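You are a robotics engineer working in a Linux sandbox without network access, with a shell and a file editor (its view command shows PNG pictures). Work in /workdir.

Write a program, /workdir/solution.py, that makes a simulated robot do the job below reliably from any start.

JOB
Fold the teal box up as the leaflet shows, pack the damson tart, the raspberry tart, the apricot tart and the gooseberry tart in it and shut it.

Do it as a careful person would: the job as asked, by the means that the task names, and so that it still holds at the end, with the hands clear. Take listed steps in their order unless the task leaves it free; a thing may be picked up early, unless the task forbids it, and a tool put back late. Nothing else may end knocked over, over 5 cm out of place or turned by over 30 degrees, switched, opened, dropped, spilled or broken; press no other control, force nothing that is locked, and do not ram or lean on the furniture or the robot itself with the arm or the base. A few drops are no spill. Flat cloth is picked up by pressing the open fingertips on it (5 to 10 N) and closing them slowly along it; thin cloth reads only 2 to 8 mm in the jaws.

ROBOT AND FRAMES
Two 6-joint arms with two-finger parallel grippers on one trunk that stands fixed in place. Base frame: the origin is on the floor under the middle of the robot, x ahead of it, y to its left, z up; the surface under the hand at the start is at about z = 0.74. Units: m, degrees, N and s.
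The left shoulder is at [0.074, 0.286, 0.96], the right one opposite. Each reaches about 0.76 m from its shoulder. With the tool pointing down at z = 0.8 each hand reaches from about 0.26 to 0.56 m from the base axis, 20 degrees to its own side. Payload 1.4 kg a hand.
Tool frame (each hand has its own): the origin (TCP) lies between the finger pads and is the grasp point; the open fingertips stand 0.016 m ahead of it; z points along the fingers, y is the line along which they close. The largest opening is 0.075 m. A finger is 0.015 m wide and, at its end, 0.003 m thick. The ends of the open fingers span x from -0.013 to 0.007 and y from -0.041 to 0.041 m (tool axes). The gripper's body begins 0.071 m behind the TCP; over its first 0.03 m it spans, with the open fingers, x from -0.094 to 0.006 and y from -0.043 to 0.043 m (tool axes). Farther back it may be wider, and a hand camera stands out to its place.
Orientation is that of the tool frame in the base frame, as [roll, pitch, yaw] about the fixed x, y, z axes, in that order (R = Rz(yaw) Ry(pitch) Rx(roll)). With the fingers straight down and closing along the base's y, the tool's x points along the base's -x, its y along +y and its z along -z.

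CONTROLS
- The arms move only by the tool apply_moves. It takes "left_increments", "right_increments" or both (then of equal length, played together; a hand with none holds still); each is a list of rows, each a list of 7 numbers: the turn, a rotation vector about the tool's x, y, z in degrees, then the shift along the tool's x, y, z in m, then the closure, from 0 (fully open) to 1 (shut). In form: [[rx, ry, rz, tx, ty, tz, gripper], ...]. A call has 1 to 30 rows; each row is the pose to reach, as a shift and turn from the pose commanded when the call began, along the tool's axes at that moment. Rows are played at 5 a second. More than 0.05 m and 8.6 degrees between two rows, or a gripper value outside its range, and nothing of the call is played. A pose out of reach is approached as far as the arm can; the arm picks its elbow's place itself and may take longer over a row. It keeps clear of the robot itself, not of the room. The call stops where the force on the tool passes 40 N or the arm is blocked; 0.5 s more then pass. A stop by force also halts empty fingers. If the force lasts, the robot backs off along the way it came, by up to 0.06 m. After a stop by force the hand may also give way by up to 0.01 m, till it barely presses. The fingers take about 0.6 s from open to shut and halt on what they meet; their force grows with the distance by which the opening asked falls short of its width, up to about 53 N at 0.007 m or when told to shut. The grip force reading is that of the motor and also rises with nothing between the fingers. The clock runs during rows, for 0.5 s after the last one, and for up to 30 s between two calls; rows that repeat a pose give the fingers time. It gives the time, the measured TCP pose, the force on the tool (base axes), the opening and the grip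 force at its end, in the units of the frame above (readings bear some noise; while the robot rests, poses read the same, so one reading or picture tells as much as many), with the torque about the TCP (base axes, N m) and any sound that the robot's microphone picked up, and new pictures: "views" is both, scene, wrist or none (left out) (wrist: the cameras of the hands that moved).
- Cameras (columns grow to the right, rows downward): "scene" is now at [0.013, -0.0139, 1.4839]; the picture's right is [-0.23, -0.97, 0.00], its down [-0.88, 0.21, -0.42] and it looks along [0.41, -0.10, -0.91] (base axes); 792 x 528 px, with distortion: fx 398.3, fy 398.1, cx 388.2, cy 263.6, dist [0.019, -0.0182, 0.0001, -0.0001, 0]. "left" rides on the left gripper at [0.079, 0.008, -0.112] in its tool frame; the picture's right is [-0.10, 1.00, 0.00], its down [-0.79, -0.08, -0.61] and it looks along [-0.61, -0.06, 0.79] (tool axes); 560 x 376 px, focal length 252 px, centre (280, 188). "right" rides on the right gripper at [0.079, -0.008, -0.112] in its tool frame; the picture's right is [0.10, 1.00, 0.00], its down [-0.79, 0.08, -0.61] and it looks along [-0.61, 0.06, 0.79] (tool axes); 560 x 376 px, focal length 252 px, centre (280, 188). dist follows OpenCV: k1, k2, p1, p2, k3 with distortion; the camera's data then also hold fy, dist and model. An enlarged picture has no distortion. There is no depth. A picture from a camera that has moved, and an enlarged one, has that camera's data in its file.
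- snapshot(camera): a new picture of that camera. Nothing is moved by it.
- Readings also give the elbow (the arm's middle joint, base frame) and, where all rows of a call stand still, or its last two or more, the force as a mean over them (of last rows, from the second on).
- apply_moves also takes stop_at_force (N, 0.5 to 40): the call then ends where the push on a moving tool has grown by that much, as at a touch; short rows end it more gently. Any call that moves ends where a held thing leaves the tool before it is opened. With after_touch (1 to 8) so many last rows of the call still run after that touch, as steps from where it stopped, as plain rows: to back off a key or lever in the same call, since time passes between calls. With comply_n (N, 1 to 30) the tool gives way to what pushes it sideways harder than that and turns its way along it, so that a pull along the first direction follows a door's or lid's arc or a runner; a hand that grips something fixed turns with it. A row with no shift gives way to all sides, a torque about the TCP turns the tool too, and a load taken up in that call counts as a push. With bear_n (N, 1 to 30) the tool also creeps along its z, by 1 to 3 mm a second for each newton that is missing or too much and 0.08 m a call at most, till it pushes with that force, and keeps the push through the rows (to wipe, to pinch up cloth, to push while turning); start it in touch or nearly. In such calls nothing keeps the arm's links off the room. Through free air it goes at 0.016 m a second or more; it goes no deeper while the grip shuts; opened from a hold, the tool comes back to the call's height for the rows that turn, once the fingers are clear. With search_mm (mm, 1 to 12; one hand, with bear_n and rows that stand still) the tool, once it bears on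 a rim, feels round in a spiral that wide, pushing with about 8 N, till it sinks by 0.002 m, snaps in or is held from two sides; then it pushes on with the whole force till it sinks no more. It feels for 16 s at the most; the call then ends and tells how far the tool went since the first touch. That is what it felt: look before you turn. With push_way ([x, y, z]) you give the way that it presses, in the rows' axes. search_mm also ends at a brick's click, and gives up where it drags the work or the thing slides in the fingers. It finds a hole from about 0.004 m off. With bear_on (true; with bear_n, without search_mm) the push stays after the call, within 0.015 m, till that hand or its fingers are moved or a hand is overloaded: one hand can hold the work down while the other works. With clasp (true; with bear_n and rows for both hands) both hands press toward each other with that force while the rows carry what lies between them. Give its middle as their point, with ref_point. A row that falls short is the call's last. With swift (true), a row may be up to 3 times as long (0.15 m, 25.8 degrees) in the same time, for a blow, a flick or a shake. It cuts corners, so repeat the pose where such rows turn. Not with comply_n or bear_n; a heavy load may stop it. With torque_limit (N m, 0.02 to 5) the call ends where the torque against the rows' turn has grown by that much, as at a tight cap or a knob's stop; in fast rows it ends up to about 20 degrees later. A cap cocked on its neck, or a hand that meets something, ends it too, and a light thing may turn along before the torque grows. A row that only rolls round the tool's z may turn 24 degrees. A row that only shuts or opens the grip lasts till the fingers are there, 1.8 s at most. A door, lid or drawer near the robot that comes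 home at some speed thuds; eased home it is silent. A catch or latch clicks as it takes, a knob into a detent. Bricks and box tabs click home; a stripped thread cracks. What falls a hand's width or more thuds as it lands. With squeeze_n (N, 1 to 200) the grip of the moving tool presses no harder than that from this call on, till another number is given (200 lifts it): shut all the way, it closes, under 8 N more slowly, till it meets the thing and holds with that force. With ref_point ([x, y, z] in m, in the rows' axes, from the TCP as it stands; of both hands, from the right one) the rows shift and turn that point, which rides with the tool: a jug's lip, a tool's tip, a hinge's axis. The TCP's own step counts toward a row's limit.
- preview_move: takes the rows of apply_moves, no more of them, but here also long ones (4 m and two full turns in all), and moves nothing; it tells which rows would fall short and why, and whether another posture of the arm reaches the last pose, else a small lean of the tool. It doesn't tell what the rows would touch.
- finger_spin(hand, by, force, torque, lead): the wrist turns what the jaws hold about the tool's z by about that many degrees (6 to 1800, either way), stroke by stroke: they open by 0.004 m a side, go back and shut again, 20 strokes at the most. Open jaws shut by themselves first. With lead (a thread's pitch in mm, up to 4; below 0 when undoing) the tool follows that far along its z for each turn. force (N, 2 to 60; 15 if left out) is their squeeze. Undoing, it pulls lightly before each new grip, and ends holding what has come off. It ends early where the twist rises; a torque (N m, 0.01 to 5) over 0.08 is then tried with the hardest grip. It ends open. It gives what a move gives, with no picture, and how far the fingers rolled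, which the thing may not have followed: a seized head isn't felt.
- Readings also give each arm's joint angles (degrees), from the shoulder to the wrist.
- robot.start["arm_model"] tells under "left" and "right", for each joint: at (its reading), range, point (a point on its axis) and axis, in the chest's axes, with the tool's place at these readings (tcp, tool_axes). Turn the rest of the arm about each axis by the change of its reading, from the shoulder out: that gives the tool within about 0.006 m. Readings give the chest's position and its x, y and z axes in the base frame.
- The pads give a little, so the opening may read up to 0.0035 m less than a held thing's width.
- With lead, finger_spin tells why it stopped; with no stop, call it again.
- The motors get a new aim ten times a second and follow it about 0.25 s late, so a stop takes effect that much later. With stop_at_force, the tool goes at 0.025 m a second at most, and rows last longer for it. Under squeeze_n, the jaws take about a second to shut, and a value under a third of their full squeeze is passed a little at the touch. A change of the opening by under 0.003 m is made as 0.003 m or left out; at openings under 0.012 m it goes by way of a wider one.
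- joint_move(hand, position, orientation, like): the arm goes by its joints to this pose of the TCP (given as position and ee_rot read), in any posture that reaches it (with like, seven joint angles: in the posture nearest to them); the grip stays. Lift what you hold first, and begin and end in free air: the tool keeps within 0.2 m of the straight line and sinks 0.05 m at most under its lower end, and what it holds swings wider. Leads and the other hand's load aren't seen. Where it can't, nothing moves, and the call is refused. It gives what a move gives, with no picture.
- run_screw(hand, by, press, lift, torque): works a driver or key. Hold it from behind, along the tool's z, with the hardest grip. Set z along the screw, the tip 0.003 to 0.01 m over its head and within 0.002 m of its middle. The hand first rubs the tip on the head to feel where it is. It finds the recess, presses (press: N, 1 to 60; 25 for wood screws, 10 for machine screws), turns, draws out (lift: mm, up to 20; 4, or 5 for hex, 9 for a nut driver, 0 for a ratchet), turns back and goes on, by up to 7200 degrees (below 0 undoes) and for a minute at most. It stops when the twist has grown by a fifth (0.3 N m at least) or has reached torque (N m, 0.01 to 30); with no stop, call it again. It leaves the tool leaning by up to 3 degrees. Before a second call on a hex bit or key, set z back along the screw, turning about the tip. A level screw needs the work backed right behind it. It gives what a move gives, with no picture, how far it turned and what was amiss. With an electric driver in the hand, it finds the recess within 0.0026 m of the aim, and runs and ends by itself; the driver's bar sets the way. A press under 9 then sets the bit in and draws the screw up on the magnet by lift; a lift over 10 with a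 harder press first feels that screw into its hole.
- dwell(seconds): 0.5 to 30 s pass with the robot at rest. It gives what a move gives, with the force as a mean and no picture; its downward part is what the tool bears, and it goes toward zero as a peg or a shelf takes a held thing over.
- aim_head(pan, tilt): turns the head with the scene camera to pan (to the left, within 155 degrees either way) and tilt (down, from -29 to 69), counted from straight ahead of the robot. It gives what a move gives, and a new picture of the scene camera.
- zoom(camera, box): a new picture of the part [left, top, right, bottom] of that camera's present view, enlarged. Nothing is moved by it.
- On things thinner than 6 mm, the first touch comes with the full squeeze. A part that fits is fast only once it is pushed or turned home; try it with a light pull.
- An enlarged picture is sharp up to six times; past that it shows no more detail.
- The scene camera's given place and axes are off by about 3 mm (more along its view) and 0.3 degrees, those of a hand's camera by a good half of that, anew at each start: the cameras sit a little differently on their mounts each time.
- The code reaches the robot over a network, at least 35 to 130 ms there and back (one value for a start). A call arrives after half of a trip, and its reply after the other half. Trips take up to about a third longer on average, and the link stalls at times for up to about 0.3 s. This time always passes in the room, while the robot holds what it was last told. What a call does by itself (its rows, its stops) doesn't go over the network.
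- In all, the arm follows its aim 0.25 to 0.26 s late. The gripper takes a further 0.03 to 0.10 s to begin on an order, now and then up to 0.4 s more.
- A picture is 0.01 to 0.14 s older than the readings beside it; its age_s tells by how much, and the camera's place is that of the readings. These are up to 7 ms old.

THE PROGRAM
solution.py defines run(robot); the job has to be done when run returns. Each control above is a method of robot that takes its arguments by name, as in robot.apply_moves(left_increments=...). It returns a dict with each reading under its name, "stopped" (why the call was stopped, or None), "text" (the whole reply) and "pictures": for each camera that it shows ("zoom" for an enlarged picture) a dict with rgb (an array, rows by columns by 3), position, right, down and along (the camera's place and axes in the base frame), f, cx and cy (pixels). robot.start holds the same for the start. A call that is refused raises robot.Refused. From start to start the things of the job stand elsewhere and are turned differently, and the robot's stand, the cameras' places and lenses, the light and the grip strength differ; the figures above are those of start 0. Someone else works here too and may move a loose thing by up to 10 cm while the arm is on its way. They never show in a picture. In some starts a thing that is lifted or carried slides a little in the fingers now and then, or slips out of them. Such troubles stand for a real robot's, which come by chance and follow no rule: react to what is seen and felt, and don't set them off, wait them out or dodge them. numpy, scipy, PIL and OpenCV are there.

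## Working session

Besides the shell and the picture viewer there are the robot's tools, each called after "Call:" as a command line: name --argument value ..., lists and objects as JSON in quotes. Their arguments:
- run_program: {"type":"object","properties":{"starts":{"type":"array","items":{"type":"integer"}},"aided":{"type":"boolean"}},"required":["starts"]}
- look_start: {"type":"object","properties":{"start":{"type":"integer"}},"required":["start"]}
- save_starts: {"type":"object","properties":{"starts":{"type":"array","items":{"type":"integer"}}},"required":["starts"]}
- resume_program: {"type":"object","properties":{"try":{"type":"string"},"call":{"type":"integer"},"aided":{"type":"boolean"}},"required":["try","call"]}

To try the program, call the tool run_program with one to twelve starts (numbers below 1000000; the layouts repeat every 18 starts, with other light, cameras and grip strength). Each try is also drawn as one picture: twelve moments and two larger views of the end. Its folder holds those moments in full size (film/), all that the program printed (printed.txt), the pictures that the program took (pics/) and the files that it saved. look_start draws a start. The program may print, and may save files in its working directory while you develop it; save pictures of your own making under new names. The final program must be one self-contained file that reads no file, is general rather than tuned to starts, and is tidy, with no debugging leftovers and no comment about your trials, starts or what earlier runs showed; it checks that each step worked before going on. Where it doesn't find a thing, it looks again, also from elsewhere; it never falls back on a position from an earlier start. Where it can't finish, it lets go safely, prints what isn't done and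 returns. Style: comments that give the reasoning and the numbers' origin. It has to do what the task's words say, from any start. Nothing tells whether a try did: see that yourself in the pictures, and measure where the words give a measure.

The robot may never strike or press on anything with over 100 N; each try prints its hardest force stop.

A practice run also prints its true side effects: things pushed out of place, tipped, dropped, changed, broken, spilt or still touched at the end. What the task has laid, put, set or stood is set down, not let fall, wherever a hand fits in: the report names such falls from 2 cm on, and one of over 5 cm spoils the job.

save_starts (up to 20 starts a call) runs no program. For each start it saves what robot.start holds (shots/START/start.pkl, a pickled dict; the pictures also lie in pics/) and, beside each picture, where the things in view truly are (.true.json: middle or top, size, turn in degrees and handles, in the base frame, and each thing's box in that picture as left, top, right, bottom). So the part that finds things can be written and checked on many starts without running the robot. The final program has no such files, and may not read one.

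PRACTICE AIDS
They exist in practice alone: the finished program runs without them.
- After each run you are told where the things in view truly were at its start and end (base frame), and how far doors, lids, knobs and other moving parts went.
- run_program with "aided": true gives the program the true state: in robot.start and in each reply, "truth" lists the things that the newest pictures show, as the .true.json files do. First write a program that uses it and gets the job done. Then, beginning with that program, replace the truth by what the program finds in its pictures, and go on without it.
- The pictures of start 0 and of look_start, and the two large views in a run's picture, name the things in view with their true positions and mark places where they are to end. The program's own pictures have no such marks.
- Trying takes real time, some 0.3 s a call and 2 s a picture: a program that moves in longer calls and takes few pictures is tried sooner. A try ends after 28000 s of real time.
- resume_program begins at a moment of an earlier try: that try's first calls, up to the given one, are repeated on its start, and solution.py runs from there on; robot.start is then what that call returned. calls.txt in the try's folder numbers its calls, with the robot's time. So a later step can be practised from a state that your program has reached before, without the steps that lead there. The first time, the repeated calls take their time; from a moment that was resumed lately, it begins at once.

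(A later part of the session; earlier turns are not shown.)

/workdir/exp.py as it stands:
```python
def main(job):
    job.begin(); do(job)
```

```bash
cd /workdir && wc -l core.py model.py sight.py paths.py steps.py main.py dev.py exp.py
```

```text
   448 core.py
   113 model.py
   415 sight.py
   408 paths.py
   469 steps.py
    14 main.py
   120 dev.py
     2 exp.py
  1989 total
Run 057/058 (start 25): fingertip drag works (lag 34mm). Pinch with g12 failed to yield crease, g16 ok -> try lateral push ff. Hand-cam probe: tip x exact under load (readings show -10), real tip ~1.7mm lower than TIP.
tools/build.sh [RUN CALL] embeds state for resume; tools/p.sh prints last run.
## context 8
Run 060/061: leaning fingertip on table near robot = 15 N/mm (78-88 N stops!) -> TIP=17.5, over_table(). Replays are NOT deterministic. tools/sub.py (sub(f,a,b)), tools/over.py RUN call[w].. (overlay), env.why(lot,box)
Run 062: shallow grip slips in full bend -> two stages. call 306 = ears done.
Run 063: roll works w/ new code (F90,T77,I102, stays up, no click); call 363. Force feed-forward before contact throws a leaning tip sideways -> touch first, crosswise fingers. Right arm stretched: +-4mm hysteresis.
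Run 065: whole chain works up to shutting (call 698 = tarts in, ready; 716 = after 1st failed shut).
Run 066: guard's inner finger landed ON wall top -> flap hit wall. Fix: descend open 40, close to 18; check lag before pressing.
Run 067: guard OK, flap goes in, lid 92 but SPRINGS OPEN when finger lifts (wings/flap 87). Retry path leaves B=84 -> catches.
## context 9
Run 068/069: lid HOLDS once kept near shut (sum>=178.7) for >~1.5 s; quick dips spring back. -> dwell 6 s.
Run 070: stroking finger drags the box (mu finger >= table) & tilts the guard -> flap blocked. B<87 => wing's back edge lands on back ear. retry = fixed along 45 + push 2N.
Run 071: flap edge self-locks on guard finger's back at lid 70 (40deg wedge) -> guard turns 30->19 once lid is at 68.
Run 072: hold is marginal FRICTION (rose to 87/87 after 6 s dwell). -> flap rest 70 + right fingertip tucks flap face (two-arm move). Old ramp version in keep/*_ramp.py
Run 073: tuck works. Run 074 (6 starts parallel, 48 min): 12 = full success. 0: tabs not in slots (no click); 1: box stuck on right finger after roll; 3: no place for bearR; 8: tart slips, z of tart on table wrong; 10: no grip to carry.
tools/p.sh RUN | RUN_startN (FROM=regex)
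```

```bash
cd /workdir && cat core.py
```

```text
import contextlib
import functools
import itertools
import re

import cv2
import numpy as np
from scipy.optimize import least_squares
from scipy.spatial import cKDTree
from scipy.spatial.distance import cdist
from scipy.spatial.transform import Rotation

# Lengths are in mm, angles in degrees and forces in N, except at the robot's interface.
EX, EY, EZ = np.eye(3)
TABLE = 740.0


class Failed(Exception):
    """A step that could not be brought off."""


def vec(*v):
    return np.array(v, float)


def unit(v):
    return np.asarray(v, float) / np.linalg.norm(v)


def cross(a, b):
    return vec(a[1] * b[2] - a[2] * b[1], a[2] * b[0] - a[0] * b[2], a[0] * b[1] - a[1] * b[0])


def sin(a):
    return np.sin(a * (np.pi / 180))


def cos(a):
    return np.cos(a * (np.pi / 180))


def atan2(y, x):
    return np.degrees(np.arctan2(y, x))


def wrap(a):
    return (a + 180) % 360 - 180


def turn(rotvec):
    return cv2.Rodrigues(np.radians(np.asarray(rotvec, float)))[0]


def rotvec(R):
    return np.degrees(Rotation.from_matrix(R).as_rotvec())


def axes(z, x):
    """The orientation whose z is as given and whose x is as near to the given one as can be."""
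    z = unit(z)
    x = unit(np.asarray(x, float) - z * np.dot(x, z))
    return np.stack([x, cross(z, x), z], 1)


class Frame:
    """A place and an orientation."""

    def __init__(self, p=(0, 0, 0), R=np.eye(3)):
        self.p, self.R = np.array(p, float), R

    def __call__(self, points):
        return np.asarray(points, float) @ self.R.T + self.p

    def __mul__(self, other):
        return Frame(self(other.p), self.R @ other.R)

    def __add__(self, shift):
        return Frame(self.p + shift, self.R)

    def local(self, points):
        return (np.asarray(points, float) - self.p) @ self.R

    def inverse(self):
        return Frame(-self.p @ self.R, self.R.T)

    def toward(self, other, t):
        return Frame(self.p + t * (other.p - self.p), self.R @ turn(t * rotvec(self.R.T @ other.R)))

    @property
    def yaw(self):
        return atan2(self.R[1, 0], self.R[0, 0])


def level(x, y, z, yaw):
    return Frame((x, y, z), turn(yaw * EZ))


def placed(point, R, tool_point):
    """The tool's pose that has orientation R and one of its points at a given place."""
    return Frame(np.asarray(point, float) - R @ np.asarray(tool_point, float), R)


# ---------------------------------------------------------------- arms

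# Link lengths and joint ranges follow from robot.start["arm_model"]. The joints are base yaw,
# shoulder, elbow, wrist pitch, wrist yaw and roll.
UPPER_ARM, FOREARM, ELBOW_BEND, WRIST_LINK = 264.0, 252.3, 13.76, 74.0
WRIST_TO_TCP = vec(44.0, 0, 166.3)
JOINT_LOW, JOINT_HIGH = vec(-148, -88, 2, -88, 2, -118), vec(173, 118, 175, 88, 178, 118)
# N mm a radian, from how far each joint gives under a known push, the links' own flex included.
JOINT_STIFFNESS = vec(160, 250, 250, 21.5, 11.7, 10.8) * 1000
FULL_OPENING = 75.0
TIP = vec(0, 0, 17.5)  # the fingers touch 1.5 mm ahead of where they are seen to end


def fingertip(side, opening):
    """The middle of one finger's end, on the pad's side, in tool axes."""
    return TIP + EY * side * opening / 2


def lowest_corner(pitch):
    """Where the shut fingers touch a level face, with the hand leaning to its camera's side by pitch."""
    return TIP + 5 * np.sign(pitch) * EX


def forward(side, q):
    """The tool's pose at joint angles q, with a point on each joint's axis and that axis."""
    out = vec(cos(-side * q[0]), sin(-side * q[0]), 0)
    across = cross(EZ, out)

    def rising(angle):
        return cos(angle) * out + sin(angle) * EZ

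    foot = vec(60, 300 * side, 960)
    shoulder = foot + 20 * out
    elbow = shoulder + UPPER_ARM * rising(90 - q[1])
    pitch = elbow + FOREARM * rising(90 - q[1] - q[2] + ELBOW_BEND)
    link = rising(90 - q[1] - q[2] - q[3])
    wrist = pitch + WRIST_LINK * link
    z = link * cos(q[4] - 90) + across * side * sin(q[4] - 90)
    x = rising(-q[1] - q[2] - q[3])
    x = x * cos(q[5]) - side * cross(z, x) * sin(q[5])
    R = np.stack([x, cross(z, x), z], 1)
    return (Frame(wrist + R @ WRIST_TO_TCP, R), np.array([foot, shoulder, elbow, pitch, wrist, wrist]),
            np.array([-side * EZ, across, across, across, side * cross(link, across), -side * z]))


def inverse(side, tool):
    """The joint angles (elbow up) for a pose or a stack of poses; nan where the arm is too short or too long."""
    wrist = tool.p - tool.R @ WRIST_TO_TCP - vec(60, 300 * side, 960)
    yaw = atan2(wrist[..., 1], wrist[..., 0])

    def out(v):
        return cos(yaw) * v[..., 0] + sin(yaw) * v[..., 1]

    x, y, z = (tool.R[..., i] for i in range(3))
    dip = atan2(-z[..., 2], out(z))
    r, h = out(wrist) - WRIST_LINK * cos(dip) - 20, wrist[..., 2] + WRIST_LINK * sin(dip)
    span = np.hypot(r, h)
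    span = np.where((span > 50) & (span < UPPER_ARM + FOREARM - 2), span, np.nan)
    upper = atan2(h, r) + np.degrees(np.arccos((UPPER_ARM ** 2 + span ** 2 - FOREARM ** 2) / (2 * UPPER_ARM * span)))
    fore = atan2(h - UPPER_ARM * sin(upper), r - UPPER_ARM * cos(upper))
    aside = np.degrees(np.arcsin(np.clip(cos(yaw) * z[..., 1] - sin(yaw) * z[..., 0], -1, 1)))
    roll = atan2(sin(dip) * out(y) + cos(dip) * y[..., 2], -sin(dip) * out(x) - cos(dip) * x[..., 2])
    return np.stack([-side * yaw, 90 - upper, upper - fore + ELBOW_BEND, dip + fore - ELBOW_BEND,
                     90 + side * aside, -side * roll], -1)


def hand_gap(points, opening):
    """How far points, in tool axes, are from the hand; below zero within it."""
    x, y, z = points[:, 0], np.abs(points[:, 1]), points[:, 2]
    thick = np.interp(z, (-50, -12, 16), (23, 6.8, 2.2))
    flare = np.interp(z, (-54, -42, -26, 16), (-97, -60, -42, -5.5))
    finger = np.max([z - 16, -58 - z, x - 6, 0.73 * (flare - x), opening / 2 - y, y - opening / 2 - thick], 0)
    body = np.max([z + 56, -210 - z, x - 8, -97 - x, y - 45], 0)
    camera = np.max([z + 103, -140 - z, x - 104, -x, y - 22], 0)
    return np.minimum(np.minimum(finger, body), camera)


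def hand_outline(opening):
    """The hand's corners in tool axes, apart from the fingers' ends."""
    fingers = [(x, s * (opening / 2 + thick), z) for s in (1, -1)
               for x, z, thick in ((6, -12, 7), (-30, -12, 7), (6, -50, 23), (-60, -42, 20))]
    body = [(x, s * 45, z) for s in (1, -1) for x, z in ((8, -58), (-97, -54), (8, -200), (-97, -200))]
    camera = [(104, s * 22, z) for s in (1, -1) for z in (-103, -137)]
    return np.array(fingers + body + camera, float)


def hand_skin():
    grid = np.mgrid[-95:104:16.5, -42:43:14, -205:17:17].reshape(3, -1).T
    gap = hand_gap(grid, 0)
    return grid[(gap < 2) & (gap > -14)]


HAND_SKIN, FOREARM_RADIUS = hand_skin(), 40.0


def forearm(side, q):
    """Points along the middle of the forearm and the wrist."""
    joints = forward(side, q)[1]
    return np.vstack([np.linspace(joints[2], joints[3], 7), joints[4]])


def body_gap(points):
    """How far points are from the room that the robot keeps free round its stand and its shoulders."""
    x, y, z = points[:, 0], np.abs(points[:, 1]), points[:, 2]
    return min(np.max([x - 172, y - 440, z - 878], 0).min(), np.max([x - 128, y - 345, z - 985], 0).min())


class Way:
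    """A point of a path: the tool's true pose, the opening, the force that a point of the tool exerts, and
    where the box has been taken by then."""

    def __init__(self, tool, opening=None, force=(0, 0, 0), at=TIP, box=Frame()):
        self.tool, self.opening, self.box = tool, opening, box
        self.force, self.at = np.array(force, float), np.array(at, float)

    def on(self, box):
        """From the box's frame to the robot's."""
        return Way(box * self.tool, self.opening, box.R @ self.force, self.at, box * self.box)

    def toward(self, other, t):
        return Way(self.tool.toward(other.tool, t), self.opening + t * (other.opening - self.opening),
                   self.force + t * (other.force - self.force), self.at + t * (other.at - self.at))


def thinned(ways):
    """A path without the points that all but repeat the one before."""
    kept = ways[-1:]
    for way in ways[-2::-1]:
        change = way.tool.inverse() * kept[0].tool
        if np.linalg.norm(change.p) > 8 or np.linalg.norm(rotvec(change.R)) > 2:
            kept.insert(0, way)
    return kept


# What the readings don't show. The links bend by so many degrees for each metre of the hand's lever about
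# a joint. The rest differs from start to start: the offsets of the six joints, the shift and the lean of the
# arm's foot, and the shift of the tool. All are from the hands' cameras' places over the blank.
SAG = vec(0, 1.5, 0, 7.3, 8.2, 4)
USUAL_ERROR = vec(0, 0, 0, 0, 0, 0, 0, 0, 0, 0, -0.9, 1.3, 0, 0.4)
ERROR_SPREAD = vec(1, 1, 1, 3, 3, 3, 10, 5, 4, 0.3, 0.3, 0.8, 0.8, 0.8)


def torques(side, q, point, force):
    """What a force at a point of the tool takes from each joint."""
    tool, points, directions = forward(side, q)
    return (directions * np.cross(tool(point) - points, force)).sum(1)


def sag(side, q):
    return SAG * torques(side, q, (-30, 0, -110), -EZ) / 1000


class Arm:
    """One arm: what its readings truly mean, and what it has been told last."""

    def __init__(self, name, reply):
        self.name, self.side = name, 1 if name == "left" else -1
        self.mount, self.calibrated, self.parked = None, False, False
        self.correct(USUAL_ERROR)
        self.take(reply)
        self.way = Way(self.tool, self.opening)
        self.settle()

    def correct(self, error):
        foot, lean = vec(60, 300 * self.side, 960), turn((*error[9:11], 0))
        self.error, self.foot = error, Frame(foot + error[6:9] - lean @ foot, lean)

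    def take(self, reply):
        turned = Rotation.from_euler("xyz", reply[self.name + "_ee_rot"], degrees=True).as_matrix()
        self.read = Frame(vec(*reply[self.name + "_position"]) * 1000, turned)
        self.q = np.delete(vec(*reply[self.name + "_joint angles"]), 2)
        fine = inverse(self.side, self.read)  # the pose is given more finely than the angles
        if np.abs(fine - self.q).max() < 3:
            self.q = fine
        self.tool = self.true(self.q)
        self.bulk = self.tool(HAND_SKIN), forearm(self.side, self.q + self.error[:6])
        self.opening = reply[self.name + "_opening"] * 1000
        self.grip = reply[self.name + "_gripper_force"]
        self.force = vec(*reply[self.name + "_force"])

    def settle(self):
        """Go on from where the arm stands, as the robot does after a stop."""
        self.told, self.way = self.read, Way(self.tool, self.way.opening)

    def pose(self, angles):
        """The tool's pose at the true angles of the joints."""
        return self.foot * forward(self.side, angles)[0] * Frame(self.error[11:])

    def true(self, q):
        """The tool's pose at the angles that are read."""
        return self.pose(q + self.error[:6] + sag(self.side, q + self.error[:6]))

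    def joints(self, way):
        """The true angles to aim at. The joints are springs, so a force is got by aiming beyond the pose."""
        angles = inverse(self.side, self.foot.inverse() * (way.tool + way.tool.R @ -self.error[11:]))
        if way.force.any():
            angles = angles + np.degrees(torques(self.side, angles, way.at, way.force) / JOINT_STIFFNESS)
        return angles

    def bulk_at(self, tool):
        """Points on the hand, and along the middle of the forearm."""
        return tool(HAND_SKIN), forearm(self.side, self.joints(Way(tool)))

    def order(self, way):
        """The pose to tell the robot."""
        angles = self.joints(way)
        if np.isnan(angles).any():
            raise Failed("a pose is out of the %s arm's reach" % self.name)
        return forward(self.side, angles - sag(self.side, angles) - self.error[:6])[0]

    def margin(self, way):
        """The room, in degrees, to a joint's stop or to the straight elbow."""
        q = self.joints(way) - self.error[:6]
        room = np.minimum(np.minimum(q - JOINT_LOW, JOINT_HIGH - q).min(-1), (q[..., 2] - ELBOW_BEND - 12) / 2)
        return np.where(np.isnan(room), -90.0, room)

    def rows(self, ways, step):
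        """The path cut into rows of at most step mm; a repeated way is a row that stands still."""
        rows, last = [], self.way
        for way in ways:
            way = Way(way.tool, last.opening if way.opening is None else way.opening, way.force, way.at)
            a, b = self.order(last), self.order(way)
            # Three mm count as a degree; the robot takes 8.6 degrees a row at the most.
            count = max(np.linalg.norm(b.p - a.p) / step, np.linalg.norm(rotvec(a.R.T @ b.R)) / min(7, step / 3), 1)
            count = int(np.ceil(count - 1e-6))
            rows += [last.toward(way, (i + 1) / count) for i in range(count)]
            last = way
        return rows

    def tell(self, ways):
        """One row for each way, as the robot takes them."""
        start, rows = self.told.inverse(), []
        for self.way, self.told in [(way, self.order(way)) for way in ways]:
            change, closure = start * self.told, np.clip(1 - self.way.opening / FULL_OPENING, 0, 1)
            rows.append([float(v) for v in (*rotvec(change.R), *change.p / 1000, closure)])
        return {self.name + "_increments": rows}


class Rig:
    """The robot, moved along paths of true poses."""

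    def __init__(self, robot):
        self.robot, self.reply = robot, robot.start
        self.left, self.right = Arm("left", robot.start), Arm("right", robot.start)
        self.clicks = 0

    def take(self, reply):
        self.reply = reply
        self.left.take(reply)
        self.right.take(reply)
        self.clicks += reply["text"].lower().count("click")

    def move(self, arm, ways, step=25, holding=False, **options):
        """Play a path at step mm a row (a fifth of a second). Tells why it stopped, if it met something."""
        rows = arm.rows(ways, step)
        while rows:
            self.take(self.robot.apply_moves(**arm.tell(rows[:30]), views="none", **options))
            stop, played = self.reply["stopped"], 30
            if stop:
                played = int(row[1]) if (row := re.search(r"row (\d+)", stop)) else 1
                arm.way = rows[:played][-1]
                arm.settle()
                if "left the tool" not in stop:
                    return stop
                if holding:  # else it was only card that sprang off the fingers, and the path goes on
                    raise Failed("the %s hand lost its hold" % arm.name)
            rows = rows[played:]
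        return None

    def together(self, left, right):
        """Play two paths at once, a way of each to a row."""
        self.take(self.robot.apply_moves(**self.left.tell(left), **self.right.tell(right), views="none"))
        if self.reply["stopped"]:
            self.left.settle()
            self.right.settle()
            raise Failed("the hands met something")

    def sync(self, arm):
        """Rows count from the pose that the robot was told last; only a move by the joints names it outright."""
        told = arm.order(arm.way)
        angles = Rotation.from_matrix(told.R).as_euler("xyz", degrees=True)
        self.take(self.robot.joint_move(hand=arm.name, position=(told.p / 1000).tolist(), orientation=angles.tolist(),
                                        like=np.insert(arm.q, 2, 0).tolist()))
        arm.told = told

    def zoom(self, camera, low, high):
        return self.robot.zoom(camera=camera, box=[int(round(v)) for v in (*low, *high)])["pictures"]["zoom"]

    def wait(self, seconds):
        self.take(self.robot.dwell(seconds=seconds))

    def jaws(self, arm, opening, rows=3, **options):
        way = Way(arm.way.tool, opening, arm.way.force, arm.way.at)
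        return self.move(arm, [way] * rows, **options)

    def clearance(self, arm, tool, opening, points, other=None):
        """The room between an arm at a pose and the table, the robot itself, some points and the other arm's bulk."""
        skin, limb = other or (self.right if arm is self.left else self.left).bulk
        mine = forearm(arm.side, arm.joints(Way(tool)))
        corners = tool(hand_outline(opening))
        room = min(corners[:, 2].min() - TABLE, body_gap(corners), body_gap(mine) - FOREARM_RADIUS + 10)
        for things, radius in ((points, 0), (skin, 12), (limb, FOREARM_RADIUS)):
            if len(things):
                room = min(room, hand_gap(tool.local(things), opening).min() - radius,
                           cdist(mine, things).min() - radius - FOREARM_RADIUS)
        return room

    def travel(self, arm, tool, opening, points):
        """Up, across by the joints and down to a pose, just so high that the table and the points are missed."""
        def raised(pose, height):
            """Straight up as far as the wrist allows, and the rest with the shoulder."""
            for rise in np.arange(height, -1, -10):
                if rise < 10 or arm.margin(Way(pose + rise * EZ)) > 2:
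                    q = arm.joints(Way(pose + rise * EZ))
                    return [arm.joints(Way(pose)), q, q - vec(0, (height - rise) / 5, 0, 0, 0, 0)]

        def line(a, b):
            count = int(np.abs((b - a) * vec(1.5, 1.5, 1.5, 1, 1, 1)).max() / 4) + 1
            return [arm.pose(a + t * (b - a)) for t in np.arange(1, count + 1) / count]

        def room(poses, openings):
            return min(self.clearance(arm, pose, wide, points) for pose in poses for wide in openings)

        start, before = arm.way.tool, arm.way.opening
        if np.isnan(arm.joints(Way(start)) + arm.joints(Way(tool))).any():
            raise Failed("a pose is out of the %s arm's reach" % arm.name)
        paths = []
        for height in (40, 70, 100, 140, 180, 230, 280, 340):
            up, down = (raised(pose, max(TABLE + height - pose(TIP)[2], 0)) for pose in (start, tool))
            rising, across = line(*up[:2]) + line(*up[1:]), line(up[2], down[2])
            sinking = line(down[2], down[1]) + line(down[1], down[0])
            # The ends may be as close to things as they have to be; between them the hand keeps 20 mm off.
            spare = min(room(rising, [before]) - min(room([start], [before]) - 2, 8),
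                        room(sinking, [opening]) - min(room([tool], [opening]) - 2, 8),
                        room(across, [FULL_OPENING]) - 20, min(pose(TIP)[2] for pose in across) - TABLE - 35)
            paths.append((spare, [Way(pose, before) for pose in rising] + [Way(pose, opening) for pose in across + sinking]))
            if spare >= 0:
                break
        spare, ways = max(paths, key=lambda path: path[0])
        if spare < -12:
            raise Failed("the %s arm finds no free way" % arm.name)
        if self.move(arm, thinned(ways), step=40):
            raise Failed("the %s arm met something on its way" % arm.name)
        astray = arm.told.inverse() * arm.read
        if np.linalg.norm(astray.p) > 8 or np.linalg.norm(rotvec(astray.R)) > 3:
            self.sync(arm)
```

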